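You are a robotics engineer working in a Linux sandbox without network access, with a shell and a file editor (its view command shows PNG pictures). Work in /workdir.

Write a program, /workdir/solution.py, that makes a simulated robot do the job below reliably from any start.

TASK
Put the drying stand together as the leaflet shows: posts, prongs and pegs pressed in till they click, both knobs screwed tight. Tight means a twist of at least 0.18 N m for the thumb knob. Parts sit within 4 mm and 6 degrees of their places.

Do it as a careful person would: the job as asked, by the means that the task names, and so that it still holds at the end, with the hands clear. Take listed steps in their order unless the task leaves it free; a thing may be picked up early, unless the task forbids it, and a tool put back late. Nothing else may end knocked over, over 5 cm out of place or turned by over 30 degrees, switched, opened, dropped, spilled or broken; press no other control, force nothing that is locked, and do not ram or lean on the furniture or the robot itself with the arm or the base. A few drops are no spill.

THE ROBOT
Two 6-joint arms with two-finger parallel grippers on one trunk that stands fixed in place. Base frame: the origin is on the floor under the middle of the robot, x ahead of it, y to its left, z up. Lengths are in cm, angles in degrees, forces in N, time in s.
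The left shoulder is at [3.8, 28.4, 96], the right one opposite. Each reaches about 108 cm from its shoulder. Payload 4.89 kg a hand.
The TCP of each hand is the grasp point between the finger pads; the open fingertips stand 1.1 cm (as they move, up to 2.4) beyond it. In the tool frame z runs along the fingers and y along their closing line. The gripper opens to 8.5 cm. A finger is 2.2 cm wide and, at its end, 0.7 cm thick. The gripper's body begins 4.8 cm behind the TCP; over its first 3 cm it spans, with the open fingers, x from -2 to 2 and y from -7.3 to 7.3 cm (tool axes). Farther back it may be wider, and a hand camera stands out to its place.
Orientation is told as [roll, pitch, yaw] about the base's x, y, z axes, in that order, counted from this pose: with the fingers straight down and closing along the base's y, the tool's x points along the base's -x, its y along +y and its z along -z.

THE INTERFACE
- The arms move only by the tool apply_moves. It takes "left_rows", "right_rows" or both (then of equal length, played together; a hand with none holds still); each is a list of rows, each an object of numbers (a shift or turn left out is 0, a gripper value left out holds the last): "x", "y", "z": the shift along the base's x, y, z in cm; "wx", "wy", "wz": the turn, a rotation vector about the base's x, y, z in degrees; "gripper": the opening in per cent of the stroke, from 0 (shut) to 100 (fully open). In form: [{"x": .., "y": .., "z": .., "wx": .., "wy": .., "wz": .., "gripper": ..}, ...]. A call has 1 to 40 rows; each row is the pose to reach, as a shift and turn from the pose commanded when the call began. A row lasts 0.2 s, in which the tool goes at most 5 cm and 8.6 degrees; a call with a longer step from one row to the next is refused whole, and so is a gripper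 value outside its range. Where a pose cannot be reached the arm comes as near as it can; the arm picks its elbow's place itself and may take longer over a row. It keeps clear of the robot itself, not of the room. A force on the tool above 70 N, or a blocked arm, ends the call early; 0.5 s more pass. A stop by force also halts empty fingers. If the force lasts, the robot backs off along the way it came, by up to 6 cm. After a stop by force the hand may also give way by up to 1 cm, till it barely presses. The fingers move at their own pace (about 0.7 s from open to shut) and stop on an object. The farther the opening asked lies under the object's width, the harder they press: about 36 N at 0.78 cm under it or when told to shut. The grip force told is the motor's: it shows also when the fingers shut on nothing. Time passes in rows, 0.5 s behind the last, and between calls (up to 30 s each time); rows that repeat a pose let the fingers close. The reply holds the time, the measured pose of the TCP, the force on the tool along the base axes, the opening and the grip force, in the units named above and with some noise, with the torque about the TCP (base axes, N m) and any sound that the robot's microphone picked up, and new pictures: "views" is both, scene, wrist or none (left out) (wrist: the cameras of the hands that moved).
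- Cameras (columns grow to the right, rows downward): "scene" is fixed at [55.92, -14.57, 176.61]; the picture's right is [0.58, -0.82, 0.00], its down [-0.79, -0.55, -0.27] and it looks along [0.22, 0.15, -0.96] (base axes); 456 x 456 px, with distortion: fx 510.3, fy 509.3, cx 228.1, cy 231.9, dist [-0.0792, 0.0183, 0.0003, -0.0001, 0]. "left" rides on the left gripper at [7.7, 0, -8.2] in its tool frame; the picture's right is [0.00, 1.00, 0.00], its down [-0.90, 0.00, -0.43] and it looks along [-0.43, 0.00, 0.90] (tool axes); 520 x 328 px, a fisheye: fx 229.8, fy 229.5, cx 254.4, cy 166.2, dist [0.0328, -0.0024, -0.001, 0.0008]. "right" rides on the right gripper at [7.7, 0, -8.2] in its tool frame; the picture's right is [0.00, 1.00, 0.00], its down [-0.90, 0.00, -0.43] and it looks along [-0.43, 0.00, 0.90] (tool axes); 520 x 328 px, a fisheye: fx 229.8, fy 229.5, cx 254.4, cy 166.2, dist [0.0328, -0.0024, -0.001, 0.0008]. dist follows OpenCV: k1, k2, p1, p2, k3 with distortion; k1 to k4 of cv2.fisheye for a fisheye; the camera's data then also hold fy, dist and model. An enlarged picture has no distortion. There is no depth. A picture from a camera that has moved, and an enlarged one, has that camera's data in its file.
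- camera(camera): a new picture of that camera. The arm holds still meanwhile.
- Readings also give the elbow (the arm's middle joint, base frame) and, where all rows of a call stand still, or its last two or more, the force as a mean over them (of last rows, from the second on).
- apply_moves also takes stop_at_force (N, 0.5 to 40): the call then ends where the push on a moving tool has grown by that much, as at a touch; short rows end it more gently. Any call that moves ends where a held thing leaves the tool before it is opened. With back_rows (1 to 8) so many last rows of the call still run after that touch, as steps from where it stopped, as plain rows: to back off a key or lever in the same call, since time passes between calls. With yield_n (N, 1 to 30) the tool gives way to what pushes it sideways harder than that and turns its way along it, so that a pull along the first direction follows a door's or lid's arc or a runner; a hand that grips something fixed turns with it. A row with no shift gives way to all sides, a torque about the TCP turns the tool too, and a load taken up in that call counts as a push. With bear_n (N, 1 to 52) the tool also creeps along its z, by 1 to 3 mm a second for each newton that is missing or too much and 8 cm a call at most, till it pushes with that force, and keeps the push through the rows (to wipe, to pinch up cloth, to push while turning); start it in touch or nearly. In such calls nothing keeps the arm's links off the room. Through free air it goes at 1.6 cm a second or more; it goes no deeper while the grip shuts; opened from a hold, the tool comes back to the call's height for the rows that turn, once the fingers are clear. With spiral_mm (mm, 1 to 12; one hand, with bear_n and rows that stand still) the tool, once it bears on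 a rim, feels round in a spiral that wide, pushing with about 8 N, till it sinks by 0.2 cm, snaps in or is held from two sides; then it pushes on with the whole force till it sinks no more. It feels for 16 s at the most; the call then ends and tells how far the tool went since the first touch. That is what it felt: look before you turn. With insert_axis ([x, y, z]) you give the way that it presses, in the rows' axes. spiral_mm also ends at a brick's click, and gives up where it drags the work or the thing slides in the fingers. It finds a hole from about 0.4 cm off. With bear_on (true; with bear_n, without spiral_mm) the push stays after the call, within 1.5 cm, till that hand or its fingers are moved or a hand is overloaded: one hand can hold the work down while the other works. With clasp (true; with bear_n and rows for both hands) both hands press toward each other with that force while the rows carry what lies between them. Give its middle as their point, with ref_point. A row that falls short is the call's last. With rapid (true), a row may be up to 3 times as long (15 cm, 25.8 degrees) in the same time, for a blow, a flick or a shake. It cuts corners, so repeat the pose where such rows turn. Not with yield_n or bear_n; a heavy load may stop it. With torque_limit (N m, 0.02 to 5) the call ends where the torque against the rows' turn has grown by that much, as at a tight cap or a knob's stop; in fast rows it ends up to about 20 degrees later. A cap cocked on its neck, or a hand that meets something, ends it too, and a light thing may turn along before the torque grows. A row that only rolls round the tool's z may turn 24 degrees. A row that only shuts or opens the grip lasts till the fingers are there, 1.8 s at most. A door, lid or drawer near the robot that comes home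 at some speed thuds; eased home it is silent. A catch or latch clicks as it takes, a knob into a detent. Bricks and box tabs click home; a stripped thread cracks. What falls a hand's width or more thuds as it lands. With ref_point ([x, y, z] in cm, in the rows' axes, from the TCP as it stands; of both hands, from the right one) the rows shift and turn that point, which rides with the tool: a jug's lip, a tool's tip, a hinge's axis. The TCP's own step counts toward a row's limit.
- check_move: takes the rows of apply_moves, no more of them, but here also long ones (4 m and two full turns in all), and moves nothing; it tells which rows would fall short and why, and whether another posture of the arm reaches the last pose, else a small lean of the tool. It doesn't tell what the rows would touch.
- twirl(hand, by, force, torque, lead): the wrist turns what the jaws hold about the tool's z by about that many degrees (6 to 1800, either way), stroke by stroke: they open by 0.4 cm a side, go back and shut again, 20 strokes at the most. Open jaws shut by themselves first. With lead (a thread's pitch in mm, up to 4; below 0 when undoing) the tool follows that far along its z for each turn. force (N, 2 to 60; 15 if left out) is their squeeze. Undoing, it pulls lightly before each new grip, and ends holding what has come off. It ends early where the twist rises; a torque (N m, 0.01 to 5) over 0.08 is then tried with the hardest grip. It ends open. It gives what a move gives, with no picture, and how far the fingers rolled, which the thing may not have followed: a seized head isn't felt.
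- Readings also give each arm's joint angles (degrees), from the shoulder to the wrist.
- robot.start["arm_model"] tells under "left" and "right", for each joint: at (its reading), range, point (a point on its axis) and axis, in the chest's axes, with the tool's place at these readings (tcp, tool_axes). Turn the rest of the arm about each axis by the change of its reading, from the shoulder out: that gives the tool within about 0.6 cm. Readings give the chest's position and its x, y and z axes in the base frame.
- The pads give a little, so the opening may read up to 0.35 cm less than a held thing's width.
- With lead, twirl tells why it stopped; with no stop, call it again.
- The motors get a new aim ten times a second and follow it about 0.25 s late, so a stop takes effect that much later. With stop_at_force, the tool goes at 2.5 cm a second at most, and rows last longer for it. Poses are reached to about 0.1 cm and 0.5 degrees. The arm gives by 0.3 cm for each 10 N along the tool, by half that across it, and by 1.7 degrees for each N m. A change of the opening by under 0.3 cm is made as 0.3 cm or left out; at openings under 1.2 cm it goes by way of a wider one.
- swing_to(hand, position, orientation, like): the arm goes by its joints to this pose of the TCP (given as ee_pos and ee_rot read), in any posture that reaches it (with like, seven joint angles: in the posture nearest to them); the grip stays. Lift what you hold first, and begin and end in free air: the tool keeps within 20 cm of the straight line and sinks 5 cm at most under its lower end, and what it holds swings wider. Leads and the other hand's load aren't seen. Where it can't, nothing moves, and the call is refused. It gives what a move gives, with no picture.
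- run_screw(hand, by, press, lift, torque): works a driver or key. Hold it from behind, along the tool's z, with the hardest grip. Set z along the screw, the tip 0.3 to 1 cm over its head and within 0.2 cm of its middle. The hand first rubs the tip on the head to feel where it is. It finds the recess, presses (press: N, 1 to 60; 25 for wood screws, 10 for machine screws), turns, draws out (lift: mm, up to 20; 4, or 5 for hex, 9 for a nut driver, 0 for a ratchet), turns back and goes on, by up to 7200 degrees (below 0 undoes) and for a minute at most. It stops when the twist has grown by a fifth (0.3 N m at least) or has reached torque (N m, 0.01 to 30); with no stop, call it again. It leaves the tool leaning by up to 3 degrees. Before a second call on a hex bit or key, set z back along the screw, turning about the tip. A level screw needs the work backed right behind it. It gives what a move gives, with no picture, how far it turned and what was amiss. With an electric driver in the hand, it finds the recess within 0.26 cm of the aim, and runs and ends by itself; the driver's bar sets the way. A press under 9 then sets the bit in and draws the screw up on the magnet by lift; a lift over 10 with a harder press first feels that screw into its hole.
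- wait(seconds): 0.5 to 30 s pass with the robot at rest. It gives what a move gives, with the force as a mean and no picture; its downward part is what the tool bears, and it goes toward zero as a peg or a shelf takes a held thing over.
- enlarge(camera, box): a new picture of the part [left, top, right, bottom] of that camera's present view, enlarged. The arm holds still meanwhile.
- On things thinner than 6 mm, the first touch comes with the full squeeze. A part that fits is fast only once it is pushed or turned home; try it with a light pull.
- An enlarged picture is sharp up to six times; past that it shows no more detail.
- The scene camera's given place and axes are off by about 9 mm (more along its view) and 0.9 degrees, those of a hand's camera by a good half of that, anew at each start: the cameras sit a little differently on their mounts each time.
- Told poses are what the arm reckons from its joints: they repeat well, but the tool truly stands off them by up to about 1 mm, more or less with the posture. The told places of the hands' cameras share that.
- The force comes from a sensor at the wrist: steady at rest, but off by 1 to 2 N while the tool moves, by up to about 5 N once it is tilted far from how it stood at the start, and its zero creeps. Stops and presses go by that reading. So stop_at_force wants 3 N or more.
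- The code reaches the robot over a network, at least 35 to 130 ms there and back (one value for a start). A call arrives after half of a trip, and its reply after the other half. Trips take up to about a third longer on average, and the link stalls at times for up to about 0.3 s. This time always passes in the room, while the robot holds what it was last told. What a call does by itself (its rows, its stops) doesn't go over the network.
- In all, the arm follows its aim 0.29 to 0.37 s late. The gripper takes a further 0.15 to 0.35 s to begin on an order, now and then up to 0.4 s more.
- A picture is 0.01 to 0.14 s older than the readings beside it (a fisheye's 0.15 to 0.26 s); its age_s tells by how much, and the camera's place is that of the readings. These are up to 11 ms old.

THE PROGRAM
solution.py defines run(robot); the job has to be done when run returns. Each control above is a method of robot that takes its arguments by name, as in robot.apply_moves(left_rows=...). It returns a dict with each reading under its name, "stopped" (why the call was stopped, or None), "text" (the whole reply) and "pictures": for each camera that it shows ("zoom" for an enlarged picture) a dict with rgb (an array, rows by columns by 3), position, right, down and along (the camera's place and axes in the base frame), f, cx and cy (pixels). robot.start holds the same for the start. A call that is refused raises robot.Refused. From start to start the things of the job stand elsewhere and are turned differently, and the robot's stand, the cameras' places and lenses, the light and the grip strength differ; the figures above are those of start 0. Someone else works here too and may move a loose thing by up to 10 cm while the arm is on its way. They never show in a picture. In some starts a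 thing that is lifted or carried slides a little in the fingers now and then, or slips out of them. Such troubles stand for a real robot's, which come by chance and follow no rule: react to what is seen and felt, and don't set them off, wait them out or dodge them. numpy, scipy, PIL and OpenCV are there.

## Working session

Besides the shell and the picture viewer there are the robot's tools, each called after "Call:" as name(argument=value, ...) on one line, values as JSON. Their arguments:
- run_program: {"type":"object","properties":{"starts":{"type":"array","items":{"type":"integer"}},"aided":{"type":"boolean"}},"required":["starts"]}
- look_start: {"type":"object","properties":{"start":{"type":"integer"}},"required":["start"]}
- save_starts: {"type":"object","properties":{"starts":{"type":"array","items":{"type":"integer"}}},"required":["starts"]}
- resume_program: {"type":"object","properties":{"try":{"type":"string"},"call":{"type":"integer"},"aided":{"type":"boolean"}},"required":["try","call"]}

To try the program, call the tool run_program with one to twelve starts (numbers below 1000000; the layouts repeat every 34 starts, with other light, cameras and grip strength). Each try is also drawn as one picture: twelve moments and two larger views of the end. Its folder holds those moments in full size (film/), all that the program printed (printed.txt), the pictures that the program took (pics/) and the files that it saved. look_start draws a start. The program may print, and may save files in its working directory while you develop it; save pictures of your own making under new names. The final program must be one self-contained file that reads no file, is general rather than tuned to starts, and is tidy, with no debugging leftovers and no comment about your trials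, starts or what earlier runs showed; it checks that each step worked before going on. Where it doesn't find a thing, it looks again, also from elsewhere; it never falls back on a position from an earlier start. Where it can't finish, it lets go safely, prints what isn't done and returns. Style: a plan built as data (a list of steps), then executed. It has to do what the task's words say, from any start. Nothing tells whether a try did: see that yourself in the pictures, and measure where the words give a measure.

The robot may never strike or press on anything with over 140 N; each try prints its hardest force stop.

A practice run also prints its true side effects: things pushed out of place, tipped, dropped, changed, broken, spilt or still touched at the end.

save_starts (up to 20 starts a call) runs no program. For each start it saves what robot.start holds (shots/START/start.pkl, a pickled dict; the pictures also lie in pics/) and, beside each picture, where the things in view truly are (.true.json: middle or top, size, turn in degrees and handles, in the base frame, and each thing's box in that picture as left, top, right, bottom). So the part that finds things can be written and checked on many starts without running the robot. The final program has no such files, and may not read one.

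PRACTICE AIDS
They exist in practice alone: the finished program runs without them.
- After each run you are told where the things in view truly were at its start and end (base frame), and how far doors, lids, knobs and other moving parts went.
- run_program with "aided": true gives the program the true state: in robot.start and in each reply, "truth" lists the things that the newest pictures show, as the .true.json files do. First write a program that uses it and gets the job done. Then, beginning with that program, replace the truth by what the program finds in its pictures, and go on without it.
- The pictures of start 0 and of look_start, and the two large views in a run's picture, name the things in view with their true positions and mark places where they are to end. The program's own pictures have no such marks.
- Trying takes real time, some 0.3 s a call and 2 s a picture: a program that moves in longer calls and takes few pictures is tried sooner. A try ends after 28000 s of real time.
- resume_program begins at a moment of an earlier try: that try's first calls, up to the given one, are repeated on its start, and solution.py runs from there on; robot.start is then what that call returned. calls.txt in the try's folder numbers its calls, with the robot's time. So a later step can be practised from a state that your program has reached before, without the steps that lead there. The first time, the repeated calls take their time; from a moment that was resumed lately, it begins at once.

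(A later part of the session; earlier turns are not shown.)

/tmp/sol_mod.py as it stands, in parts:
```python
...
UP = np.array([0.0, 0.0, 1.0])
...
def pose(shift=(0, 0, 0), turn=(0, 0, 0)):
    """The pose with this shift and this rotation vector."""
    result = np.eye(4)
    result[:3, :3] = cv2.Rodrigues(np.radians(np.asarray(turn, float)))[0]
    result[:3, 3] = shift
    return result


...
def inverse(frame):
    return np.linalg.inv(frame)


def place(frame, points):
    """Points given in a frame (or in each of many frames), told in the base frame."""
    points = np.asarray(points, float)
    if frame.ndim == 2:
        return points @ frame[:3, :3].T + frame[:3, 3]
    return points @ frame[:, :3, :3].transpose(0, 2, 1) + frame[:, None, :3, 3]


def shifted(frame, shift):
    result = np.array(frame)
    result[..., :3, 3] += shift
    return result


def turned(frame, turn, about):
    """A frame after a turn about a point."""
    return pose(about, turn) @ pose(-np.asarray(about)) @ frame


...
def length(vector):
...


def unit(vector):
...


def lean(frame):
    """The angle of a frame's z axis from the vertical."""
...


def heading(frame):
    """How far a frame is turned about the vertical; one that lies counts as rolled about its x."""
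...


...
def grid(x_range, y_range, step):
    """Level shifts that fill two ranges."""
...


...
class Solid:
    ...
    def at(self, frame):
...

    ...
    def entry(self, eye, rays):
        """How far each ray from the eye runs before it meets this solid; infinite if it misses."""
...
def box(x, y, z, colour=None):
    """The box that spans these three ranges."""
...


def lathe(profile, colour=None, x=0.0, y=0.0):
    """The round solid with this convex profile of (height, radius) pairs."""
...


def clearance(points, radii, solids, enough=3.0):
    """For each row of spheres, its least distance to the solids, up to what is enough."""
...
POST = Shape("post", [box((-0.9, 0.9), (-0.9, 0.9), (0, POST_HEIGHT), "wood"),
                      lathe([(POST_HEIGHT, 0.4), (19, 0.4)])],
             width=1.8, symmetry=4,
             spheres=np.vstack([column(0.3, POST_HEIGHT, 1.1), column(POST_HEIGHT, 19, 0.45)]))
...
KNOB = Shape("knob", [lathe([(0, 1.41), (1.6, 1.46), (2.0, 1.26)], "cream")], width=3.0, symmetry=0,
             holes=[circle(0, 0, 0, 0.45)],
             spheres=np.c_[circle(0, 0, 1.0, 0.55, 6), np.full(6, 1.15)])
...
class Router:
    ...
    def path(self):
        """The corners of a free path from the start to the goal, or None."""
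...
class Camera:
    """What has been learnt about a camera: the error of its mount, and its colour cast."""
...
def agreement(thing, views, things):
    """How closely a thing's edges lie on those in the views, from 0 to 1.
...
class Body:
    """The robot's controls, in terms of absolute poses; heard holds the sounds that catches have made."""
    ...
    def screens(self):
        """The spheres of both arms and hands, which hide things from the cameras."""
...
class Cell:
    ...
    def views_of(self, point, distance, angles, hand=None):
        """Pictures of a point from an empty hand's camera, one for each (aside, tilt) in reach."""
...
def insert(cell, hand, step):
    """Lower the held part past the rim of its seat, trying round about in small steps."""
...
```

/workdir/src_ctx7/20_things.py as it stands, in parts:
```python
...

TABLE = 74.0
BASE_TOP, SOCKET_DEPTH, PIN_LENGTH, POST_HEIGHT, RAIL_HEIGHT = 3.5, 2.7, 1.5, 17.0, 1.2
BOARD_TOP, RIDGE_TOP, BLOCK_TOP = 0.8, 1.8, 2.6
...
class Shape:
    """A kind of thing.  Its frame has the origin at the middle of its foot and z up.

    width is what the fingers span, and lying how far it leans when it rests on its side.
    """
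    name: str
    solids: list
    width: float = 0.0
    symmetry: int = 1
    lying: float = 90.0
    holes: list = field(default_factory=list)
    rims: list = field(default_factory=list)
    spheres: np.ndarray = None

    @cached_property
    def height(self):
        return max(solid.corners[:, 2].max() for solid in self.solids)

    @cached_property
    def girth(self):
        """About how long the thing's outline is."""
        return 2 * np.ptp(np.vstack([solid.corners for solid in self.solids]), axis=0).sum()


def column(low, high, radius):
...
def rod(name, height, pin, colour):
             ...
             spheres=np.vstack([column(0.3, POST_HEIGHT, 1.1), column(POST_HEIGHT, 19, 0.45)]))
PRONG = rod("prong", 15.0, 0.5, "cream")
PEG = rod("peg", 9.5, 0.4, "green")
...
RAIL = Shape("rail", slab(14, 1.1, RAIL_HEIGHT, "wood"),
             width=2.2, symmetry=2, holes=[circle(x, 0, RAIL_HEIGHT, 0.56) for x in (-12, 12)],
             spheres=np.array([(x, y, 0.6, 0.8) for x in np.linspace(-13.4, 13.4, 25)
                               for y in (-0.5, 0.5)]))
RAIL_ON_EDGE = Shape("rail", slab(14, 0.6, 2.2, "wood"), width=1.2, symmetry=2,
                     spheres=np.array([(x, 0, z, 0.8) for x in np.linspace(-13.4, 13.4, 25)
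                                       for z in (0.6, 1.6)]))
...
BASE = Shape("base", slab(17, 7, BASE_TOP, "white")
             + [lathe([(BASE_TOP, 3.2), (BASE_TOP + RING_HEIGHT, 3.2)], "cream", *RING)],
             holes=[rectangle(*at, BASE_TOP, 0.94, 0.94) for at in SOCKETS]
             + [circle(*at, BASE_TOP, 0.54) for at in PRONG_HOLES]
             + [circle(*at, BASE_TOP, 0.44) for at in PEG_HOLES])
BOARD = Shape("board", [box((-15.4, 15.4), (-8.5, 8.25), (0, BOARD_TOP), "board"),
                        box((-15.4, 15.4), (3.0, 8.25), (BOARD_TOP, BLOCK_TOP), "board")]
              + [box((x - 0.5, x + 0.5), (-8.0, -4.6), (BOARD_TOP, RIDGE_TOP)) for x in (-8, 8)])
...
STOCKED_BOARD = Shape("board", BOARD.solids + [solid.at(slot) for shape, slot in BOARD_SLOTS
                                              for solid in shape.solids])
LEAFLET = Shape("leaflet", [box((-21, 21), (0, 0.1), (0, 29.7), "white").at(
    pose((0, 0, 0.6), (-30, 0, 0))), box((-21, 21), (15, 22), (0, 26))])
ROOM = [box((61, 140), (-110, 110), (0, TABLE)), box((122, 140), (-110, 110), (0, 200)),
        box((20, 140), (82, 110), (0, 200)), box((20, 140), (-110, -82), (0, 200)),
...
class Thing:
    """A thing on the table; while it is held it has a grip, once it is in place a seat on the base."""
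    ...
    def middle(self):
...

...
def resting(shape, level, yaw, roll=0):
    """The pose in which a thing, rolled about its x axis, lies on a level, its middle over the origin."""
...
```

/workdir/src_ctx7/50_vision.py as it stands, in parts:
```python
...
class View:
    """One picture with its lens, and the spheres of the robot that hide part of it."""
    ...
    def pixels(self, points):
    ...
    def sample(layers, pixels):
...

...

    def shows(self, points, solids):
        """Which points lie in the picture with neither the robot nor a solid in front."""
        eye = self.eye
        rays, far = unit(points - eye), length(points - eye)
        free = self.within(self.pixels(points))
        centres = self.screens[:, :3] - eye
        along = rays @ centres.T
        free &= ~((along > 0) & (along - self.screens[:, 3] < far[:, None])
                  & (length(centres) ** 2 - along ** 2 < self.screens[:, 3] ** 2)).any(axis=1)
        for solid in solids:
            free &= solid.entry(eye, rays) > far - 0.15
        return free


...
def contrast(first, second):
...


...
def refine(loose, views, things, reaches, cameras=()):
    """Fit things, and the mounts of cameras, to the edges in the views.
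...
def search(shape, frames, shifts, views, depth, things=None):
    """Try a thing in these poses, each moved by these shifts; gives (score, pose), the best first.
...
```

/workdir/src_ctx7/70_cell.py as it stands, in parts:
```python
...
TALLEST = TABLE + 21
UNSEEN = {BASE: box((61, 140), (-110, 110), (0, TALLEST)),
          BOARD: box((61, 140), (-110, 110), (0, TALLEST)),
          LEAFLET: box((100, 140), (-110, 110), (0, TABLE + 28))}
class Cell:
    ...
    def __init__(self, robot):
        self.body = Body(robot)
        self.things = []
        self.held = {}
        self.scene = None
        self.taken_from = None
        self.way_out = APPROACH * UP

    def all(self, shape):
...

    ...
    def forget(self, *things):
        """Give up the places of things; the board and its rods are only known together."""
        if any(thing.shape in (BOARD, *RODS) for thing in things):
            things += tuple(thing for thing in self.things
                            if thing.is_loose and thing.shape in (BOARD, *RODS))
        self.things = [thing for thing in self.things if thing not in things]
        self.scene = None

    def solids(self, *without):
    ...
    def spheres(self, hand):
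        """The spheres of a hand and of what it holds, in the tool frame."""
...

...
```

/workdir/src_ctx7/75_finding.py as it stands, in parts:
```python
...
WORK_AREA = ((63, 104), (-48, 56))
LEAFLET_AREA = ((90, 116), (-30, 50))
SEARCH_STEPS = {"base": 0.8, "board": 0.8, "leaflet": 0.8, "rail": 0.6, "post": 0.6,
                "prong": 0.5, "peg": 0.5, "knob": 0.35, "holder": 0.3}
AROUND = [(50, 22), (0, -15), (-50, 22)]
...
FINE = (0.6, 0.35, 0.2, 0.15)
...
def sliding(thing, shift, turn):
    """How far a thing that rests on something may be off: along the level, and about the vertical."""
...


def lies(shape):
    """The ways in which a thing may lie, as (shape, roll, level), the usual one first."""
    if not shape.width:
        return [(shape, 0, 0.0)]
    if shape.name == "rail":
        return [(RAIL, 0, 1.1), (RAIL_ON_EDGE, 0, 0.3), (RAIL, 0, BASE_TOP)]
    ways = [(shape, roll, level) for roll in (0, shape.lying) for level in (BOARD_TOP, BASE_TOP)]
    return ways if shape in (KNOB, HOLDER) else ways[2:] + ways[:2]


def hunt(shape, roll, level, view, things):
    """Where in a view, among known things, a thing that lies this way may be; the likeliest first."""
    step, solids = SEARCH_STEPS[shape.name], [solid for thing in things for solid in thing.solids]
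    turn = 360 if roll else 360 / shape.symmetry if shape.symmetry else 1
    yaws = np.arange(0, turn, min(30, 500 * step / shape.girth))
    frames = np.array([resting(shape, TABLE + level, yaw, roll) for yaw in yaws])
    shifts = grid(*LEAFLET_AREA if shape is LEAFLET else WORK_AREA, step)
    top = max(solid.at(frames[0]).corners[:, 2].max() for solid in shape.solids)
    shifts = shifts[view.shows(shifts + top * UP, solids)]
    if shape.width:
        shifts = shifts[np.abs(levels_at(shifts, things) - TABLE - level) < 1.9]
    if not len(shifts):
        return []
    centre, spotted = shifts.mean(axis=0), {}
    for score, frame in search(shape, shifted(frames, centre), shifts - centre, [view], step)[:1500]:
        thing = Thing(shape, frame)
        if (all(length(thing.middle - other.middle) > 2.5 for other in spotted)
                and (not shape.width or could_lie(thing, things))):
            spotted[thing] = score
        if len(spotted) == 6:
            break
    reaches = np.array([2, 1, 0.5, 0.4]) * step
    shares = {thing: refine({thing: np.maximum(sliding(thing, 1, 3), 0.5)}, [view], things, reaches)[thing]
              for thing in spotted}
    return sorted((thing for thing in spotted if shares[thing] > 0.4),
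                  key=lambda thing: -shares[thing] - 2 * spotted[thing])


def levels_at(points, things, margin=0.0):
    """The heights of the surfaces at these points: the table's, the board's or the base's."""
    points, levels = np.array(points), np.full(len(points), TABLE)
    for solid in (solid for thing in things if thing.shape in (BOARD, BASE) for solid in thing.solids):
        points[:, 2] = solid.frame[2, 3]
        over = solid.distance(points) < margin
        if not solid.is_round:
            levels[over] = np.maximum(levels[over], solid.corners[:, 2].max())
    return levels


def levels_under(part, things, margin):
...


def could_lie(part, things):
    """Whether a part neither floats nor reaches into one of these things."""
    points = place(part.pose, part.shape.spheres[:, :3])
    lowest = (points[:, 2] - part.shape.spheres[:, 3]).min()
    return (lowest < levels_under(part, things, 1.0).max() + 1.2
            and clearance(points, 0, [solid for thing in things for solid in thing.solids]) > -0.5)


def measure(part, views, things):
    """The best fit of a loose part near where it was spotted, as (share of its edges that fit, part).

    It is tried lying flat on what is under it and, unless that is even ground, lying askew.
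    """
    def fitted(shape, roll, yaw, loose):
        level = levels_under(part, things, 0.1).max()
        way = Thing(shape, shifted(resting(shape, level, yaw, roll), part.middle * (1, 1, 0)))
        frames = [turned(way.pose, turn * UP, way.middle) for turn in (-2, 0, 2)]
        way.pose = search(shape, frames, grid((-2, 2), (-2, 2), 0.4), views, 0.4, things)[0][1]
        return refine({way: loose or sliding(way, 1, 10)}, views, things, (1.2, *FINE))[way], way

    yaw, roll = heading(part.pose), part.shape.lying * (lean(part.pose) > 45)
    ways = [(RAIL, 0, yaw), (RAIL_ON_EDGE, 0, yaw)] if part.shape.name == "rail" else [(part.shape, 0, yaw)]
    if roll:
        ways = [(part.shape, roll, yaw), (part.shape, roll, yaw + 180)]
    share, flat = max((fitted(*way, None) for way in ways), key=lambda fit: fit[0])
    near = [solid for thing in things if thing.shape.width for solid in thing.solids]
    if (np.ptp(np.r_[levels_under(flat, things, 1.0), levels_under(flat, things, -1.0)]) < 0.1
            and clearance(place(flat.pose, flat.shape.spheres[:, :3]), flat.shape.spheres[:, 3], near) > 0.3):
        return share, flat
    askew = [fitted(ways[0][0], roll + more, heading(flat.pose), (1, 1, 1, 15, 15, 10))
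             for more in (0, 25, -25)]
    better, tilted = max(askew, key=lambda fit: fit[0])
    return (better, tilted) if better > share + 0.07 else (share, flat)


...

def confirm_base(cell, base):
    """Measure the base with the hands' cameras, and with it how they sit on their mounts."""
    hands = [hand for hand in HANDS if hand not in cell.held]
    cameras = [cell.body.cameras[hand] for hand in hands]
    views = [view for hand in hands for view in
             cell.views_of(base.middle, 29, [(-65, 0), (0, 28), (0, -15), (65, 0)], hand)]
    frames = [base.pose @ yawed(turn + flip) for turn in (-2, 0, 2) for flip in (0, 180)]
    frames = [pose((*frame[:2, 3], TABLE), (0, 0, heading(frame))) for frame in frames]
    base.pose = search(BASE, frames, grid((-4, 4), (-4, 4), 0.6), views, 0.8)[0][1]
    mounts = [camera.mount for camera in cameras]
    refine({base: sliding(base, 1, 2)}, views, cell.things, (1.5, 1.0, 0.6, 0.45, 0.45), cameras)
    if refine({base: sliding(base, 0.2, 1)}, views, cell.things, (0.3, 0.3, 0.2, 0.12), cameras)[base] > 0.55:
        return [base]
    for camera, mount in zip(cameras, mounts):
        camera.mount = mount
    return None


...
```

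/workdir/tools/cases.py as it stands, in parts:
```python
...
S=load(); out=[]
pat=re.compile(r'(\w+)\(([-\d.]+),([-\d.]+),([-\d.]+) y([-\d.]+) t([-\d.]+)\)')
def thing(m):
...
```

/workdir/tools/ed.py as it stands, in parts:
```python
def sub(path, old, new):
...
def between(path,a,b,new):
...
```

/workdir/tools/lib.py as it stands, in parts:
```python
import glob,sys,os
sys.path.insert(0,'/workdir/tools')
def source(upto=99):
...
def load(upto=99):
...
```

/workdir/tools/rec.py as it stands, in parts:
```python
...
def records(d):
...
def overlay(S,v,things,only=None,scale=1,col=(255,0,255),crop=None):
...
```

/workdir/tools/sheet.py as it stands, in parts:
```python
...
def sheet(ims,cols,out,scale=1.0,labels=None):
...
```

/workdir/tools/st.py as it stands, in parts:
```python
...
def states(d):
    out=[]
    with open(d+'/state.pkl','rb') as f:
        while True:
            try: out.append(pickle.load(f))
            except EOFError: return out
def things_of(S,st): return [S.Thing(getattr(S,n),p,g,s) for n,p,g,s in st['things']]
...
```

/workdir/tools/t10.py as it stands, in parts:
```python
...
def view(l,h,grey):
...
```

View /workdir/pics/sheet.png

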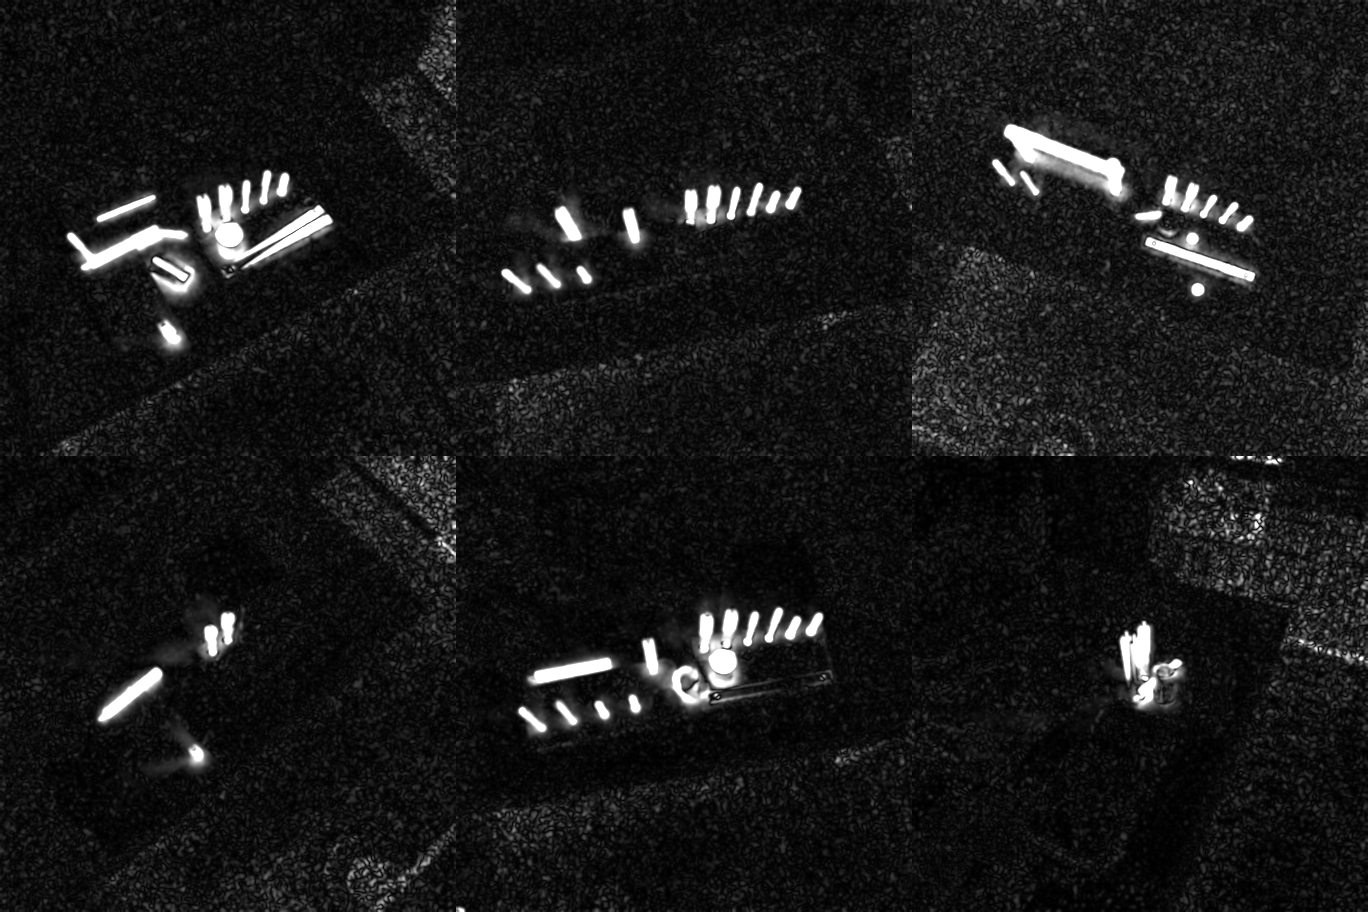

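```bash
cd /workdir; python - <<'E'
import sys; sys.path.insert(0,'/workdir/tools')
from ed import *
# --- things
sub('20_things.py','''PRONG = rod(''','''STUD = Shape("stud", [lathe([(POST_HEIGHT, 0.4), (19, 0.4)], "steel")])
PRONG = rod(''')
# --- vision
sub('50_vision.py','''    def shows(self, points, solids):''','''    def differs(self, earlier, points):
        """Which points look different from how they did in an earlier picture taken from the same place."""
        change = cv2.GaussianBlur(self.hues - earlier.hues, (0, 0), 1.2)
        return contrast(self.sample(cv2.dilate(np.abs(change), np.ones((5, 5))), self.pixels(points)), 0) > 0.3

    def shows(self, points, solids):''')
# --- cell
sub('70_cell.py','''        self.scene = None
        self.taken_from''','''        self.lost = []
        self.scene = self.first_scene = None
        self.taken_from''')
sub('70_cell.py','''        self.things = [thing for thing in self.things if thing not in things]
''','''        self.things = [thing for thing in self.things if thing not in things]
        self.lost = [*things, *self.lost]
''')
between('75_finding.py','def lies(shape):','def levels_at(','''def lies(shape):
    """The ways in which a thing may lie, as (shape, roll, level), the usual one first."""
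    if not shape.width:
        return [(STOCKED_BOARD, 0, 0.0)] * (shape is BOARD) + [(shape, 0, 0.0)]
    if shape.name == "rail":
        return [(RAIL, 0, 1.1), (RAIL_ON_EDGE, 0, 0.3), (RAIL, 0, BASE_TOP)]
    return [(shape, roll, level) for roll in (0, shape.lying) for level in (BOARD_TOP, BASE_TOP)]


def hunt(shape, roll, level, view, things, earlier=None):
    """Where in a view, among known things, a thing that lies this way may be, each with its merit.

    Given an earlier picture, only the places that have changed since are tried.
    """
    step, solids = SEARCH_STEPS[shape.name], [solid for thing in things for solid in thing.solids]
    turn = 360 if roll else 360 / shape.symmetry if shape.symmetry else 1
    yaws = np.arange(0, turn, min(30, 500 * step / shape.girth))
    frames = np.array([resting(shape, TABLE + level, yaw, roll) for yaw in yaws])
    shifts = grid(*LEAFLET_AREA if shape is LEAFLET else WORK_AREA, step)
    top = max(solid.at(frames[0]).corners[:, 2].max() for solid in shape.solids)
    shifts = shifts[view.shows(shifts + top * UP, solids)]
    if shape.width:
        shifts = shifts[np.abs(levels_at(shifts, things) - TABLE - level) < 1.9]
    if earlier:
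        shifts = shifts[view.differs(earlier, shifts + Thing(shape, frames[0]).middle)]
    if not len(shifts):
        return {}
    centre, spotted = shifts.mean(axis=0), {}
    for score, frame in search(shape, shifted(frames, centre), shifts - centre, [view], step)[:1500]:
        thing = Thing(shape, frame)
        if (all(length(thing.middle - other.middle) > 2.5 for other in spotted)
                and could_lie(thing, things) and not is_echo(thing, view, things)):
            spotted[thing] = score
        if len(spotted) == 5:
            break
    reaches = np.array([2, 1, 0.5, 0.4]) * step
    shares = {thing: refine({thing: np.maximum(sliding(thing, 1, 3), 0.5)}, [view], things, reaches)[thing]
              for thing in spotted}
    return {thing: share + 2 * spotted[thing] for thing, share in shares.items()
            if share > (0.25 if earlier else 0.4)}


''')
between('75_finding.py','def could_lie(','def measure(','''def could_lie(thing, things):
    """Whether a thing is on the table, and neither floats nor reaches into one of these things."""
    points = place(thing.pose, thing.shape.core)
    lowest = min(solid.corners[:, 2].min() for solid in thing.solids)
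    return (thing.middle[0] > TABLE_EDGE and lowest < levels_at(points, things, 1.0).max() + 1.3
            and clearance(points, 0, [solid for other in things for solid in other.solids]) > -0.4)


def is_echo(thing, view, things):
    """Whether most of a thing lies in line with known parts, whose edges it may have borrowed."""
    rays = unit(place(thing.pose, thing.shape.core) - view.eye)
    hits = [solid.entry(view.eye, rays) for other in things if other.shape.width for solid in other.solids]
    return bool(hits) and np.isfinite(hits).any(axis=0).mean() > 0.65


''')
sub('20_things.py','''    @cached_property
    def girth(self):''','''    @cached_property
    def core(self):
        """Points that lie well inside the thing."""
        if self.spheres is not None:
            return self.spheres[:, :3]
        body = self.solids[0]
        return place(body.frame, grid((-0.8, 0.8), (-0.8, 0.8), 0.2) * body.half)

    @cached_property
    def girth(self):''')
sub('20_things.py','TABLE = 74.0\n','TABLE, TABLE_EDGE = 74.0, 61.0\n')
sub('20_things.py','ROOM = [box((61, 140)','ROOM = [box((TABLE_EDGE, 140)')
sub('70_cell.py','''UNSEEN = {BASE: box((61, 140), (-110, 110), (0, TALLEST)),
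          BOARD: box((61, 140),''','''UNSEEN = {BASE: box((TABLE_EDGE, 140), (-110, 110), (0, TALLEST)),
          BOARD: box((TABLE_EDGE, 140),''')
E
grep -n "spheres\[:, :3\]" src/*.py | grep shape
cd tools; cat > t44.py <<'E'
# bench: scene hunts after drops
from st import *
import time
S=load(); globals().update({k:v for k,v in vars(S).items() if not k.startswith('__')})
def drops(runs):
    for d in runs:
        dr=[(int(l.split()[0]),' '.join(l.split()[3:-1])) for l in open(d+'/log.txt') if 'DROPPED' in l]
        R=records(d); b=Body(type('R',(),{'start':R[0][2]})); ST=states(d)
        I=[i for i in range(1,len(R)) if 'scene' in R[i][2]['pictures']]
        for n,name in dr:
            i=next((i for i in I if n<=i<n+30),None)
            if i is None: continue
            st=[t for t in ST if t['n']<n and t['tag']=='load'][-1]; W=things_of(S,st); tr=R[i][2]['truth']
            for k,(m,g) in st['cams'].items(): b.cameras[k].mount=m.copy()
            held=[t for t in W if t.grip is not None][0]; shape=held.shape
            def near(t): return min([length(t.middle-o['centre']) for o in tr if o['name'].endswith(t.shape.name)] or [0])
            K=[t for t in W if t is not held and (near(t)<1.5 or not t.shape.width)]
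            T=[o for o in tr if o['name'].endswith(shape.name) and all(length(t.middle-o['centre'])>1.5 for t in K if t.shape is shape)]
            b.readings=[r for _,_,r in R[:i] if 'left_ee_pos' in r][-1]
            a,v=[View(R[k][2]['pictures']['scene'],b.cameras['scene'],b.screens()) for k in (I[0],i)]
            v.rgb=R[i][2]['pictures']['scene']['rgb']
            yield d[-2:]+'@%d'%n,shape,K,T,a,v,R,b,i
if __name__=='__main__':
  for tag,shape,K,T,a,v,*_ in drops([f'/workdir/runs/023_start{s}' for s in (68,73,75,76,78,79,82,84,86,89,91)]):
    t=time.time(); M={}
    for way in lies(shape): M.update(hunt(*way,v,K,a))
    C=sorted(M,key=M.get)[::-1]
    print(tag,shape.name,[(o['centre'],o['tilt']) for o in T],['%.1f/t%d/%.2f'%(min([length((c.middle-o['centre'])[:2]) for o in T] or [99]),lean(c.pose),M[c]) for c in C[:4]],'%.0fs'%(time.time()-t),flush=True)
E
python t44.py
```

```text
src/40_planning.py:77:    return np.c_[place(inverse(grip), shape.spheres[:, :3]), shape.spheres[:, 3]]
src/40_planning.py:214:        points = place(frame, shape.spheres[:, :3]) + spot
src/75_finding.py:75:    return levels_at(place(part.pose, part.shape.spheres[:, :3]), things, margin)
src/75_finding.py:112:            and clearance(place(flat.pose, flat.shape.spheres[:, :3]), flat.shape.spheres[:, 3], near) > 0.3):
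68@124 post [([89.4, 23.2, 83.5], 0)] ['1.2/t0/2.22', '0.1/t0/2.08', '13.8/t0/1.75', '2.2/t0/1.72'] 3s
68@290 peg [([87.6, -19.0, 79.8], 0)] ['1.2/t0/2.54', '41.4/t0/1.41', '2.0/t92/1.37', '2.0/t0/1.13'] 3s
73@88 post [([91.6, 24.3, 78.3], 90)] ['1.9/t89/2.51', '0.1/t90/2.32', '3.9/t90/1.72', '6.9/t90/1.30'] 3s
73@278 peg [([80.8, 14.5, 74.8], 92)] ['1.4/t0/1.68', '0.1/t92/1.63', '2.8/t0/1.56', '2.3/t92/1.00'] 2s
75@98 post [([91.3, 11.6, 78.3], 90)] ['0.1/t89/2.63', '2.1/t89/2.25', '2.3/t89/1.90', '22.3/t0/1.63'] 3s
75@189 prong [([102.3, 5.8, 74.8], 91)] ['0.5/t91/2.22', '2.8/t91/1.90', '2.5/t91/1.80', '5.5/t91/1.39'] 3s
75@355 peg [([87.4, 2.0, 74.8], 92)] ['0.3/t92/1.66', '32.6/t92/0.60', '2.6/t0/0.41'] 3s
75@687 holder [([82.0, 2.6, 76.7], 90)] ['14.3/t90/2.17', '0.1/t90/2.11', '13.4/t89/2.04', '2.9/t90/1.81'] 9s
76@313 knob [([80.2, -24.4, 76.2], 90)] ['0.2/t0/2.06', '0.1/t89/1.88', '21.7/t90/0.51'] 3s
78@61 post [([89.1, -14.5, 77.0], 83)] ['11.7/t90/2.03', '15.9/t89/1.66', '7.0/t0/1.33', '9.1/t0/1.19'] 3s
78@652 prong [([92.6, 9.3, 78.2], 91)] ['0.3/t91/2.39', '1.6/t91/1.93', '2.9/t91/1.80', '22.6/t0/1.79'] 4s
79@196 knob [([79.7, -2.6, 75.8], 126)] ['0.2/t89/2.12', '0.1/t0/1.94', '2.0/t89/0.84', '1.9/t0/0.83'] 3s
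79@369 peg [([83.5, -7.3, 75.5], 94)] ['0.1/t92/1.53', '3.3/t92/1.07', '2.6/t92/0.56', '1.6/t0/0.44'] 3s
82@88 post [([83.5, 16.0, 74.9], 90)] ['6.3/t0/2.70', '0.3/t90/2.45', '1.9/t0/2.44', '3.4/t89/2.26'] 2s
82@291 prong [([86.8, 6.6, 77.2], 90)] ['0.4/t91/2.42', '2.8/t91/1.52', '42.9/t0/1.31', '6.4/t0/1.06'] 4s
82@412 peg [([79.7, -2.2, 75.6], 92)] ['0.4/t92/1.65', '36.0/t0/1.41', '2.9/t92/1.37', '2.2/t92/1.29'] 3s
84@62 post [([83.5, 11.0, 81.5], 47)] ['2.9/t90/1.53', '3.2/t90/1.46', '4.8/t90/1.21', '3.9/t90/0.91'] 2s
84@229 post [([88.5, 32.0, 74.9], 90)] ['2.2/t89/2.27', '0.4/t90/1.99', '19.3/t0/1.77', '5.6/t89/1.77'] 3s
84@400 peg [([84.2, 3.0, 75.5], 95)] ['0.4/t92/1.72', '2.1/t92/1.15', '23.5/t0/1.06', '23.4/t0/0.64'] 3s
84@531 holder [([79.3, 5.3, 79.0], 20)] ['8.9/t90/1.98', '1.3/t90/1.79', '19.1/t89/1.70', '5.0/t90/1.62'] 10s
86@66 post [([88.3, 20.7, 83.5], 0)] ['0.6/t0/2.12', '2.5/t0/1.89', '3.5/t0/1.86', '2.3/t0/1.62'] 2s
86@436 prong [([117.5, -25.0, 74.8], 91)] [] 3s
86@1005 peg [([88.4, 8.2, 74.8], 92)] ['1.9/t0/1.68', '0.5/t92/1.65', '4.4/t0/1.49', '5.5/t0/1.24'] 3s
86@1281 holder [([74.9, 14.0, 81.8], 0)] ['0.2/t0/2.34', '0.4/t90/1.91', '3.5/t89/1.63', '5.0/t89/1.58'] 9s
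89@160 post [([93.8, 14.6, 78.1], 93)] ['5.9/t89/1.83', '3.5/t89/1.67', '6.2/t0/1.46', '7.2/t90/1.38'] 3s
89@370 knob [([71.0, -5.1, 75.0], 0)] ['0.1/t0/2.64', '0.3/t89/2.19', '45.7/t90/0.92', '21.3/t90/0.45'] 3s
89@499 peg [([63.1, 1.0, 74.8], 92)] ['0.3/t92/1.87', '0.8/t0/1.51', '3.1/t0/1.48', '3.1/t92/0.96'] 3s
89@591 holder [([41.7, 46.7, 102.8], 13)] ['64.4/t89/1.90', '69.3/t89/1.82', '53.0/t89/1.68', '39.1/t90/1.63'] 12s
91@62 post [([89.8, -2.9, 77.5], 90)] ['0.3/t90/1.67', '2.6/t89/1.54', '3.0/t89/1.33', '6.6/t89/1.19'] 3s
91@244 post [([90.1, -2.7, 77.5], 90), ([97.4, 13.6, 74.9], 90)] ['0.0/t90/2.32', '0.7/t89/2.29', '2.4/t89/2.14', '2.6/t90/1.83'] 2s
```

```bash
cd /workdir; python - <<'E'
import sys; sys.path.insert(0,'/workdir/tools')
from ed import *
sub('75_finding.py','levels_at(place(part.pose, part.shape.spheres[:, :3]), things, margin)','levels_at(place(part.pose, part.shape.core), things, margin)')
sub('40_planning.py','place(inverse(grip), shape.spheres[:, :3])','place(inverse(grip), shape.core)')
sub('40_planning.py','place(frame, shape.spheres[:, :3]) + spot','place(frame, shape.core) + spot')
between('75_finding.py','def measure(','def confirm_base(','''def guesses(part):
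    """The ways in which a spotted part may truly lie, as (shape, roll, yaw)."""
    shape, yaw = part.shape, heading(part.pose)
    if shape.name == "rail":
        return [(RAIL, 0, yaw), (RAIL_ON_EDGE, 0, yaw)]
    if shape is KNOB:
        return [(KNOB, 0, 0), (KNOB, 180, 0)] + [(KNOB, 90, yaw + turn) for turn in range(0, 360, 45)]
    if lean(part.pose) > 45:
        return [(shape, shape.lying, yaw), (shape, shape.lying, yaw + 180)]
    return [(shape, 0, turn) for turn in (range(0, 90, 18) if shape is POST else [0])]


def measure(part, views, things):
    """The best fit of a loose part near where it was spotted, as (share of its edges that fit, part).

    It is tried lying flat on what is under it and, unless that is even ground, lying askew.
    Which end of a post is its top shows only by the stud.
    """
    def fitted(shape, roll, yaw, loose=None):
        level = levels_under(part, things, 0.1).max()
        way = Thing(shape, shifted(resting(shape, level, yaw, roll), part.middle * (1, 1, 0)))
        frames = [turned(way.pose, turn * 140 / shape.girth * UP, way.middle) for turn in (-1, 0, 1)]
        way.pose = search(shape, frames, grid((-2.8, 2.8), (-2.8, 2.8), 0.4), views, 0.4, things)[0][1]
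        share = refine({way: loose or sliding(way, 1, 10)}, views, things, (1.2, *FINE))[way]
        stud = agreement(Thing(STUD, way.pose), views, things) if shape is POST else 0
        return share + stud / 2, share, way, roll

    merit, share, flat, roll = max((fitted(*way) for way in guesses(part)), key=lambda fit: fit[0])
    near = [solid for thing in things if thing.shape.width for solid in thing.solids]
    if (np.ptp(np.r_[levels_under(flat, things, 1.0), levels_under(flat, things, -1.0)]) < 0.1
            and clearance(place(flat.pose, flat.shape.core), flat.shape.spheres[:, 3], near) > 0.3):
        return share, flat
    askew = [fitted(RAIL if flat.shape is RAIL_ON_EDGE else flat.shape, roll + more, heading(flat.pose) + flip,
                    (1, 1, 1, 15, 15, 10)) for more in (0, 25, -25) for flip in (0, 180)[:1 + (roll > 0)]]
    best = max(askew, key=lambda fit: fit[0])
    return best[1:3] if best[0] > merit + 0.07 else (share, flat)


def confirm_part(cell, *rivals):
    """Look at a loose part from three sides; gives the best fit for these sightings, or None."""
    views = cell.views_of(rivals[0].middle, 20 + rivals[0].shape.girth / 12, AROUND)
    fits = [measure(part, views, cell.things) for part in rivals if len(views) > 1]
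    fits = [(share, part) for share, part in fits if share > 0.42 and could_lie(part, cell.things)
            and not all(is_echo(part, view, cell.things) for view in views)]
    return [max(fits, key=lambda fit: fit[0])[1]] if fits else None


''')
E
cd tools; cat > mk_conf.py <<'E'
# collect confirm events -> pics/conf.pkl
from st import *
import re,glob
S=load(); globals().update({k:v for k,v in vars(S).items() if not k.startswith('__')})
pat=re.compile(r'(\w+)\(([-\d.]+),([-\d.]+),([-\d.]+) y([-\d.]+) t([-\d.]+)\)')
out=[]
for d in sorted(sum([glob.glob(f'/workdir/runs/{r}_start*') for r in sys.argv[1:]],[])):
    if d.endswith('87') or not os.path.exists(d+'/state.pkl'): continue
    R=records(d); ST=[t for t in states(d) if t['tag']=='load']; b=Body(type('R',(),{'start':R[0][2]}))
    if not ST: continue
    grey={k:g for k,(m,g) in ST[0]['cams'].items()}; nf=0; last=-1
    for l in open(d+'/log.txt'):
        if ' measure ' not in l: continue
        n=int(l.split()[0]); m=pat.findall(l)[0]; name=m[0]; x,y,z,yaw,t=map(float,m[1:]); P=pose((x,y,z),(0,0,yaw))@pose(turn=(t,0,0))
        if n==last: continue
        last=n
        I=[i for i in range(n-5,n+1) if R[i][2]['pictures'] and 'scene' not in R[i][2]['pictures']][-3:]
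        tr={}
        for i in I:
            for o in R[i][2].get('truth') or []: tr[tuple(o['centre'])]=o
        tr=list(tr.values()); sp=Thing(globals()[name.upper()],P)
        st=([t for t in ST if t['n']<n] or ST[:1])[-1]; W=things_of(S,st)
        def near(t): return min([length(t.middle-o['centre']) for o in tr if o['name'].endswith(t.shape.name)] or [0])
        T=[o for o in tr if o['name'].endswith(name) and length((sp.middle-o['centre'])[:2])<4+sp.shape.height/4]
        K=[t for t in W if (t.grip is None or st['n']>n) and (near(t)<1.5 or not t.shape.width) and not(T and t.shape.name==name and min(length(t.middle-o['centre']) for o in T)<1.5 and t.seat is None and (st['n']>n or name not in('post','prong','peg')))]
        if st['n']>n: K=[t for t in K if t.grip is None and t.shape.name not in {'rail':('holder','knob'),'holder':('knob',)}.get(name,())]
        T=[o for o in T if all(length(t.middle-o['centre'])>1.5 for t in K if t.shape.name==name)]
        if not T:
            nf+=1
            if nf>5: continue
        V=[]
        for i in I:
            b.readings=[r for _,_,r in R[:i] if 'left_ee_pos' in r][-1]; c=R[i][1]['camera']; p=dict(R[i][2]['pictures'][c]); p['rgb']=cv2.imencode('.jpg',p['rgb'],[1,98,cv2.IMWRITE_JPEG_SAMPLING_FACTOR, cv2.IMWRITE_JPEG_SAMPLING_FACTOR_444])[1]
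            V.append((p,st['cams'][c][0],grey[c],b.screens()))
        out.append((d[-11:].replace('_start','/')+'@%d'%n,name.upper(),P,[(next(k for k,v in vars(S).items() if v is t.shape),t.pose) for t in K],V,min(T,key=lambda o:length(sp.middle-o['centre'])) if T else None,l.split('->')[1][:6]))
print(len(out)); pickle.dump(out,open('/workdir/pics/conf.pkl','wb'))
E
python mk_conf.py 023; cat > t45.py <<'E'
# t45.py NAMES [tag] : measure() bench
from st import *
import time
S=load(); globals().update({k:v for k,v in vars(S).items() if not k.startswith('__')})
def cases(names,tags=None):
    for tag,name,P,K,V,T,old in pickle.load(open('/workdir/pics/conf.pkl','rb')):
        if name not in names or (tags and not any(t in tag for t in tags)): continue
        views=[]
        for p,m,g,sc in V:
            p=dict(p); p['rgb']=cv2.imdecode(p['rgb'],1); v=View(p,Camera(m.copy(),g),sc); v.rgb=p['rgb']; views.append(v)
        yield tag,Thing(globals()[name],P),[Thing(globals()[n],p) for n,p in K],views,T,old
if __name__=='__main__':
  ims=[]; lab=[]; t0=time.time(); n=0
  for tag,sp,K,views,T,old in cases(sys.argv[1].split(','),sys.argv[2:]):
    q,t=measure(sp,views,K); n+=1; ok=could_lie(t,K) and not all(is_echo(t,v,K) for v in views)
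    if T:
        e=length(t.middle-T['centre']); dt=lean(t.pose)-T['tilt']
        if t.shape.name=='rail': dt=0
        print(tag[-8:],'T%d'%T['tilt'],'%.2f'%q,'' if e<.5 and abs(dt)<8 and ok else '**e%.1f t%d %s**'%(e,lean(t.pose),ok),end=' | ',flush=True)
    else: print(tag[-8:],'F %.2f%s'%(q,'!!' if ok and q>.42 else ''),end=' | ',flush=True)
    if sys.argv[2:]: ims+=[overlay(S,v,K+[t],[t],2,crop=340) for v in views]; lab+=[tag]*len(views)
  print('\n%.1fs each'%((time.time()-t0)/n))
  if ims: sheet(ims,6,'/workdir/pics/sheet.png',1,lab)
E
python t45.py POST,PRONG,PEG,RAIL > /tmp/a.txt & python t45.py KNOB,HOLDER > /tmp/b.txt; wait; cat /tmp/a.txt /tmp/b.txt
```

```text
299
23/68@32 T0 0.65  | 3/68@145 F 0.85 | 3/68@165 F 0.60 | 3/68@185 F 0.88 | 3/68@199 F 0.93 | 3/68@304 F 0.85 | 3/68@316 T0 0.23 **e3.6 t92 True** | 3/68@322 T0 0.77 **e0.4 t0 False** | 3/68@338 T0 0.18 **e3.5 t92 True** | 3/68@344 T0 0.77 **e0.3 t0 False** | 3/68@358 T0 0.66 **e0.3 t0 False** | 3/68@384 T0 0.22 **e3.0 t68 True** | 3/68@456 T0 0.10 **e4.0 t92 True** | 3/68@472 T0 0.11 **e4.0 t92 True** | 3/68@478 T0 0.12 **e4.0 t92 True** | 3/68@484 T0 0.64 **e0.2 t0 False** | 3/68@516 T0 0.57  | 3/68@547 T89 0.84  | 3/68@560 T0 0.22 **e3.6 t92 True** | 3/68@573 T0 0.83 **e0.3 t0 False** | 3/68@588 T0 0.24 **e2.4 t67 True** | 3/68@601 T0 0.89 **e0.2 t0 False** | 3/68@720 T0 0.18 **e2.7 t58 True** | 3/68@736 T0 0.15 **e4.1 t92 True** | 3/68@742 T0 0.28 **e1.8 t0 True** | 3/68@781 T0 0.71  | 3/68@806 T89 0.84  | 3/68@819 T0 0.21 **e3.6 t92 True** | 3/68@825 T0 0.77 **e0.2 t0 False** | 3/68@841 T0 0.22 **e3.6 t92 True** | 3/68@847 T0 0.74 **e0.3 t0 False** | 3/68@937 T0 0.12 **e3.9 t92 True** | 3/68@959 T0 0.13 **e4.1 t92 True** | 3/68@984 T0 0.89 **e0.2 t0 False** | /68@1019 T89 0.85  | /68@1026 T0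 0.21 **e3.6 t92 True** | /68@1032 T0 0.74 **e0.3 t0 False** | /68@1048 T0 0.23 **e3.6 t92 True** | /68@1054 T0 0.73 **e0.3 t0 False** | /68@1124 T0 0.14 **e4.0 t92 True** | /68@1134 T0 0.12 **e4.1 t92 True** | /68@1140 T0 0.13 **e4.0 t92 True** | /68@1146 T0 0.55 **e0.6 t2 False** | /68@1178 T0 0.70  | /68@1214 T0 0.20 **e3.6 t92 True** | /68@1227 T0 0.87 **e0.3 t0 False** | /68@1240 T0 0.68 **e0.3 t0 False** | /68@1249 T0 0.21 **e3.5 t92 True** | /68@1255 T0 0.74 **e0.2 t0 False** | /68@1295 T0 0.24 **e3.6 t92 True** | /68@1323 T0 0.13 **e4.1 t92 True** | /68@1329 T0 0.10 **e3.9 t92 True** | /68@1335 T0 0.32 **e1.7 t5 True** | /68@1367 T0 0.67  | /68@1398 T89 0.81 **e1.9 t90 True** | /68@1405 T0 0.22 **e3.6 t92 True** | /68@1418 T0 0.89 **e0.3 t0 False** | /68@1433 T0 0.20 **e3.6 t92 True** | /68@1446 T0 0.85 **e0.3 t0 False** | /68@1479 T0 0.21 **e3.0 t70 True** | /68@1551 T0 0.11 **e4.4 t92 True** | /68@1561 T0 0.12 **e4.1 t92 True** | /68@1580 T0 0.85 **e0.2 t0 False** | /68@1618 T0 0.71  | /68@1660 T0 0.18 **e3.6 t92 True** | /68@1666 T0 0.70 **e0.3 t0 False** | /68@1682 T0 0.25 **e3.6 t92 True** | /68@1695 T0 0.89 **e0.3 t0 False** | /68@1802 T0 0.14 **e3.9 t92 True** | /68@1818 T0 0.13 **e3.9 t92 True** | /68@1824 T0 0.12 **e4.1 t92 True** | /68@1830 T0 0.67 **e0.3 t0 False** | 23/73@32 T0 0.70  | 3/73@110 F 0.40 | 3/73@116 F 0.55 | 3/73@136 F 0.70 | 3/73@143 F 0.57 | 3/73@163 F 0.74 | 3/73@311 T92 0.75  | 23/75@32 T0 0.60  | 3/75@118 F 0.69 | 3/75@137 F 0.66 | 3/75@156 F 0.74 | 3/75@177 F 0.73 | 3/75@203 F 0.77 | 3/75@215 T91 0.67  | 3/75@387 T92 0.63  | 3/75@425 T92 0.66  | 3/75@469 T92 0.68  | 3/75@515 T92 0.60  | 3/75@553 T92 0.63  | 3/75@675 T92 0.55  | 3/75@798 T0 0.48  | 23/76@32 T6 0.72  | 23/78@32 T26 0.50  | 23/78@80 F 0.81 | 23/78@92 F 0.79 | 23/78@98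 F 0.81 | 3/78@104 F 0.82 | 3/78@110 T83 0.11 **e5.3 t81 True** | 3/78@116 F 0.29 | 3/78@155 T83 0.09 **e4.9 t89 True** | 3/78@187 T83 0.29 **e12.0 t66 True** | 3/78@213 T83 0.84  | 3/78@299 T83 0.07 **e4.9 t89 True** | 3/78@344 T83 0.08 **e5.1 t89 True** | 3/78@364 T13 0.29 **e5.9 t116 False** | 3/78@370 T83 0.30 **e11.9 t67 True** | 3/78@404 T11 0.30 **e4.2 t113 True** | 3/78@410 T83 0.36 **e9.1 t117 False** | 3/78@447 T83 0.14 **e7.8 t90 True** | 3/78@491 T24 0.70  | 3/78@719 T12 0.06 **e8.0 t89 True** | 3/78@764 T12 0.07 **e6.9 t90 True** | 3/78@808 T12 0.26 **e9.8 t90 True** | 3/78@814 T12 0.24 **e8.5 t89 True** | 3/78@828 T83 0.48 **e0.9 t89 True** | 3/78@841 T91 0.81  | 3/78@848 T92 0.72  | 3/78@854 T92 0.75  | 3/78@920 T10 0.04 **e8.2 t89 False** | 3/78@965 T10 0.02 **e8.3 t90 False** | 3/78@997 T10 0.88 **e10.5 t83 False** | /78@1015 T92 0.68 **e1.6 t92 False** | /78@1036 T92 0.83 **e0.2 t91 False** | /78@1044 T92 0.86 **e0.2 t92 False** | /78@1095 T0 0.71  | /78@1131 T92 0.84 **e0.2 t92 False** | /78@1143 T92 0.82 **e0.2 t92 False** | /78@1149 T92 0.92 **e0.2 t91 False** | /78@1160 T92 0.84 **e0.2 t91 False** | /78@1174 T92 0.60 **e0.6 t91 False** | /78@1243 T92 0.89 **e0.2 t92 False** | /78@1255 T92 0.84 **e0.3 t91 False** | 23/79@32 T0 0.61  | 3/79@389 T94 0.65 **e0.6 t100 True** | 3/79@436 F 0.77 | 3/79@455 F 0.83 | 3/79@474 F 0.71 | 3/79@495 F 0.72 | 23/82@32 T0 0.73  | 3/82@108 T90 0.76  | 3/82@136 T90 0.87  | 3/82@304 T90 0.80  | 3/82@317 T90 0.87  | 3/82@343 T91 0.92  | 3/82@426 F 0.79 | 3/82@439 T92 0.80  | 23/84@32 T0 0.58  | 23/84@82 F 0.59 | 23/84@88 T47 0.91  | 3/84@250 T90 0.72  | 3/84@270 T90 0.67  | 3/84@290 T90 0.74  | 3/84@312 T90 0.79  | 3/84@415 F 0.78 | 3/84@427 T95 0.83  | 3/84@453 T92 0.84  | 3/84@478 T90 0.77  | 3/84@490 T92 0.82  | 23/86@36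 T0 0.64  | 23/86@87 F 0.03 | 23/86@93 F 0.08 | 23/86@99 F 0.06 | 3/86@105 F 0.04 | 3/86@111 F 0.13 | 3/86@143 T90 0.51  | 3/86@303 T90 0.90  | 3/86@449 T90 0.95  | 3/86@609 T0 0.65  | 3/86@633 T90 0.95  | 3/86@767 T0 0.67  | 3/86@791 T90 0.94  | 3/86@943 T0 0.65  | 3/86@967 T90 0.93  | /86@1019 T90 0.83  | /86@1032 T92 0.72  | /86@1051 T90 0.92  | /86@1064 T92 0.81 **e0.6 t84 True** | /86@1083 T90 0.94 **e1.9 t90 True** | /86@1096 T92 0.82  | /86@1127 T90 0.94  | /86@1140 T92 0.76  | /86@1159 T90 0.93  | /86@1172 T92 0.85  | /86@1191 T90 0.87  | /86@1204 T92 0.82 **e0.5 t85 True** | /86@1223 T90 0.90  | /86@1236 T92 0.85  | /86@1263 T90 0.91  | /86@1269 T92 0.87  | 23/89@60 T0 0.71  | 3/89@194 T93 0.44 **e3.7 t76 True** | 3/89@236 T93 0.90  | 3/89@261 T90 0.85  | 3/89@520 T92 0.83  | 23/91@32 T6 0.63  | 23/91@82 F 0.45 | 3/91@265 F 0.71 | 3/91@277 F 0.71 | 3/91@283 F 0.82 | 3/91@289 F 0.70 | 3/91@295 T90 0.82  | 
1.0s each
23/68@38 T0 0.64  | 23/68@44 T0 0.68  | 23/68@50 T0 0.58  | 3/68@522 T0 0.60  | 3/68@528 T0 0.68  | 3/68@534 T0 0.67  | 3/68@540 T0 0.52  | 3/68@787 T0 0.60  | 3/68@793 T0 0.61  | 3/68@799 T0 0.47  | /68@1190 T0 0.58  | /68@1196 T0 0.66  | /68@1202 T0 0.54  | /68@1379 T0 0.61  | /68@1385 T0 0.65  | /68@1391 T0 0.56  | /68@1630 T0 0.62  | /68@1636 T0 0.73  | /68@1642 T0 0.69  | /68@1648 T0 0.55  | 23/73@38 T0 0.71  | 23/73@44 T0 0.67  | 23/73@50 T0 0.74  | 23/75@38 T0 0.58  | 23/75@44 T0 0.66  | 23/75@50 T0 0.50  | 23/75@56 T0 0.65 **e0.2 t9 True** | 3/75@707 T90 0.31 **e2.0 t0 True** | 3/75@713 T90 0.33 **e3.3 t0 True** | 3/75@719 T90 0.31 **e2.6 t0 True** | 3/75@774 T90 0.36 **e2.7 t0 True** | 3/75@780 T90 0.41 **e3.3 t0 True** | 3/75@811 T90 0.33 **e2.7 t0 True** | 3/75@817 T90 0.41 **e3.3 t17 True** | 3/75@823 T90 0.33 **e2.5 t0 True** | 23/76@38 T0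 0.75  | 23/76@44 T0 0.69  | 23/76@50 T0 0.73  | 3/76@330 T90 0.65  | 3/76@356 T90 0.74  | 3/76@375 T90 0.64  | 3/76@400 T180 0.81  | 23/78@38 T0 0.62  | 23/78@44 T0 0.74  | 23/78@50 T0 0.75  | 3/78@497 T0 0.52  | 3/78@503 T0 0.75  | 3/78@509 T0 0.79  | 3/78@683 T0 0.62  | 3/78@689 T180 0.78  | 3/78@695 T0 0.51 **e0.6 t15 True** | /78@1101 T0 0.29 **e1.8 t0 True** | /78@1107 T0 0.82  | /78@1113 T180 0.76  | 23/79@38 T0 0.65  | 23/79@44 T0 0.68  | 23/79@50 T0 0.74  | 23/79@56 T0 0.56  | 3/79@212 T126 0.51 **e0.4 t90 True** | 3/79@218 T126 0.38 **e7.3 t89 True** | 3/79@224 T126 0.49 **e0.4 t90 True** | 3/79@239 T126 0.48 **e0.4 t90 True** | 3/79@245 F 0.44!! | 3/79@251 T126 0.51 **e0.4 t90 True** | 3/79@266 T126 0.50 **e0.4 t89 True** | 3/79@293 T90 0.39 **e11.2 t89 True** | 3/79@299 T90 0.35 **e10.8 t179 True** | 3/79@305 T90 0.53 **e9.7 t90 True** | 3/79@510 T0 0.59  | 23/82@38 T0 0.64  | 23/82@44 T0 0.83  | 23/82@50 T0 0.74  | 23/84@38 T0 0.65  | 23/84@44 T0 0.73  | 23/84@50 T0 0.58  | 23/86@42 T0 0.64  | 23/86@48 T0 0.60  | 23/86@54 T0 0.72 **e0.3 t9 True** | 3/86@615 T0 0.62  | 3/86@621 T0 0.74  | 3/86@627 T0 0.61 **e0.3 t9 True** | 3/86@773 T0 0.60  | 3/86@779 T0 0.68  | 3/86@785 T0 0.64  | 3/86@949 T0 0.58  | 3/86@955 T0 0.60  | 3/86@961 T0 0.53 **e0.4 t93 True** | /86@1315 T0 0.62  | 23/89@66 T0 0.66  | 23/89@72 T0 0.78  | 23/89@78 T0 0.75  | 23/89@84 T0 0.70  | 3/89@386 T0 0.86  | 23/91@38 T0 0.66  | 23/91@44 T0 0.57  | 23/91@50 T0 0.60  | 
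1.3s each
```

```bash
cd /workdir/tools; python t45.py KNOB 75@56 86@54 86@961 79@212 75@50 68@50 76@330 76@400
```

```text
23/68@50 T0 0.58  | 23/75@50 T0 0.50  | 23/75@56 T0 0.65 **e0.2 t9 True** | 3/76@330 T90 0.65  | 3/76@400 T180 0.81  | 3/79@212 T126 0.51 **e0.4 t90 True** | 23/86@54 T0 0.72 **e0.3 t9 True** | 3/86@961 T0 0.53 **e0.4 t93 True** | 
2.1s each
```

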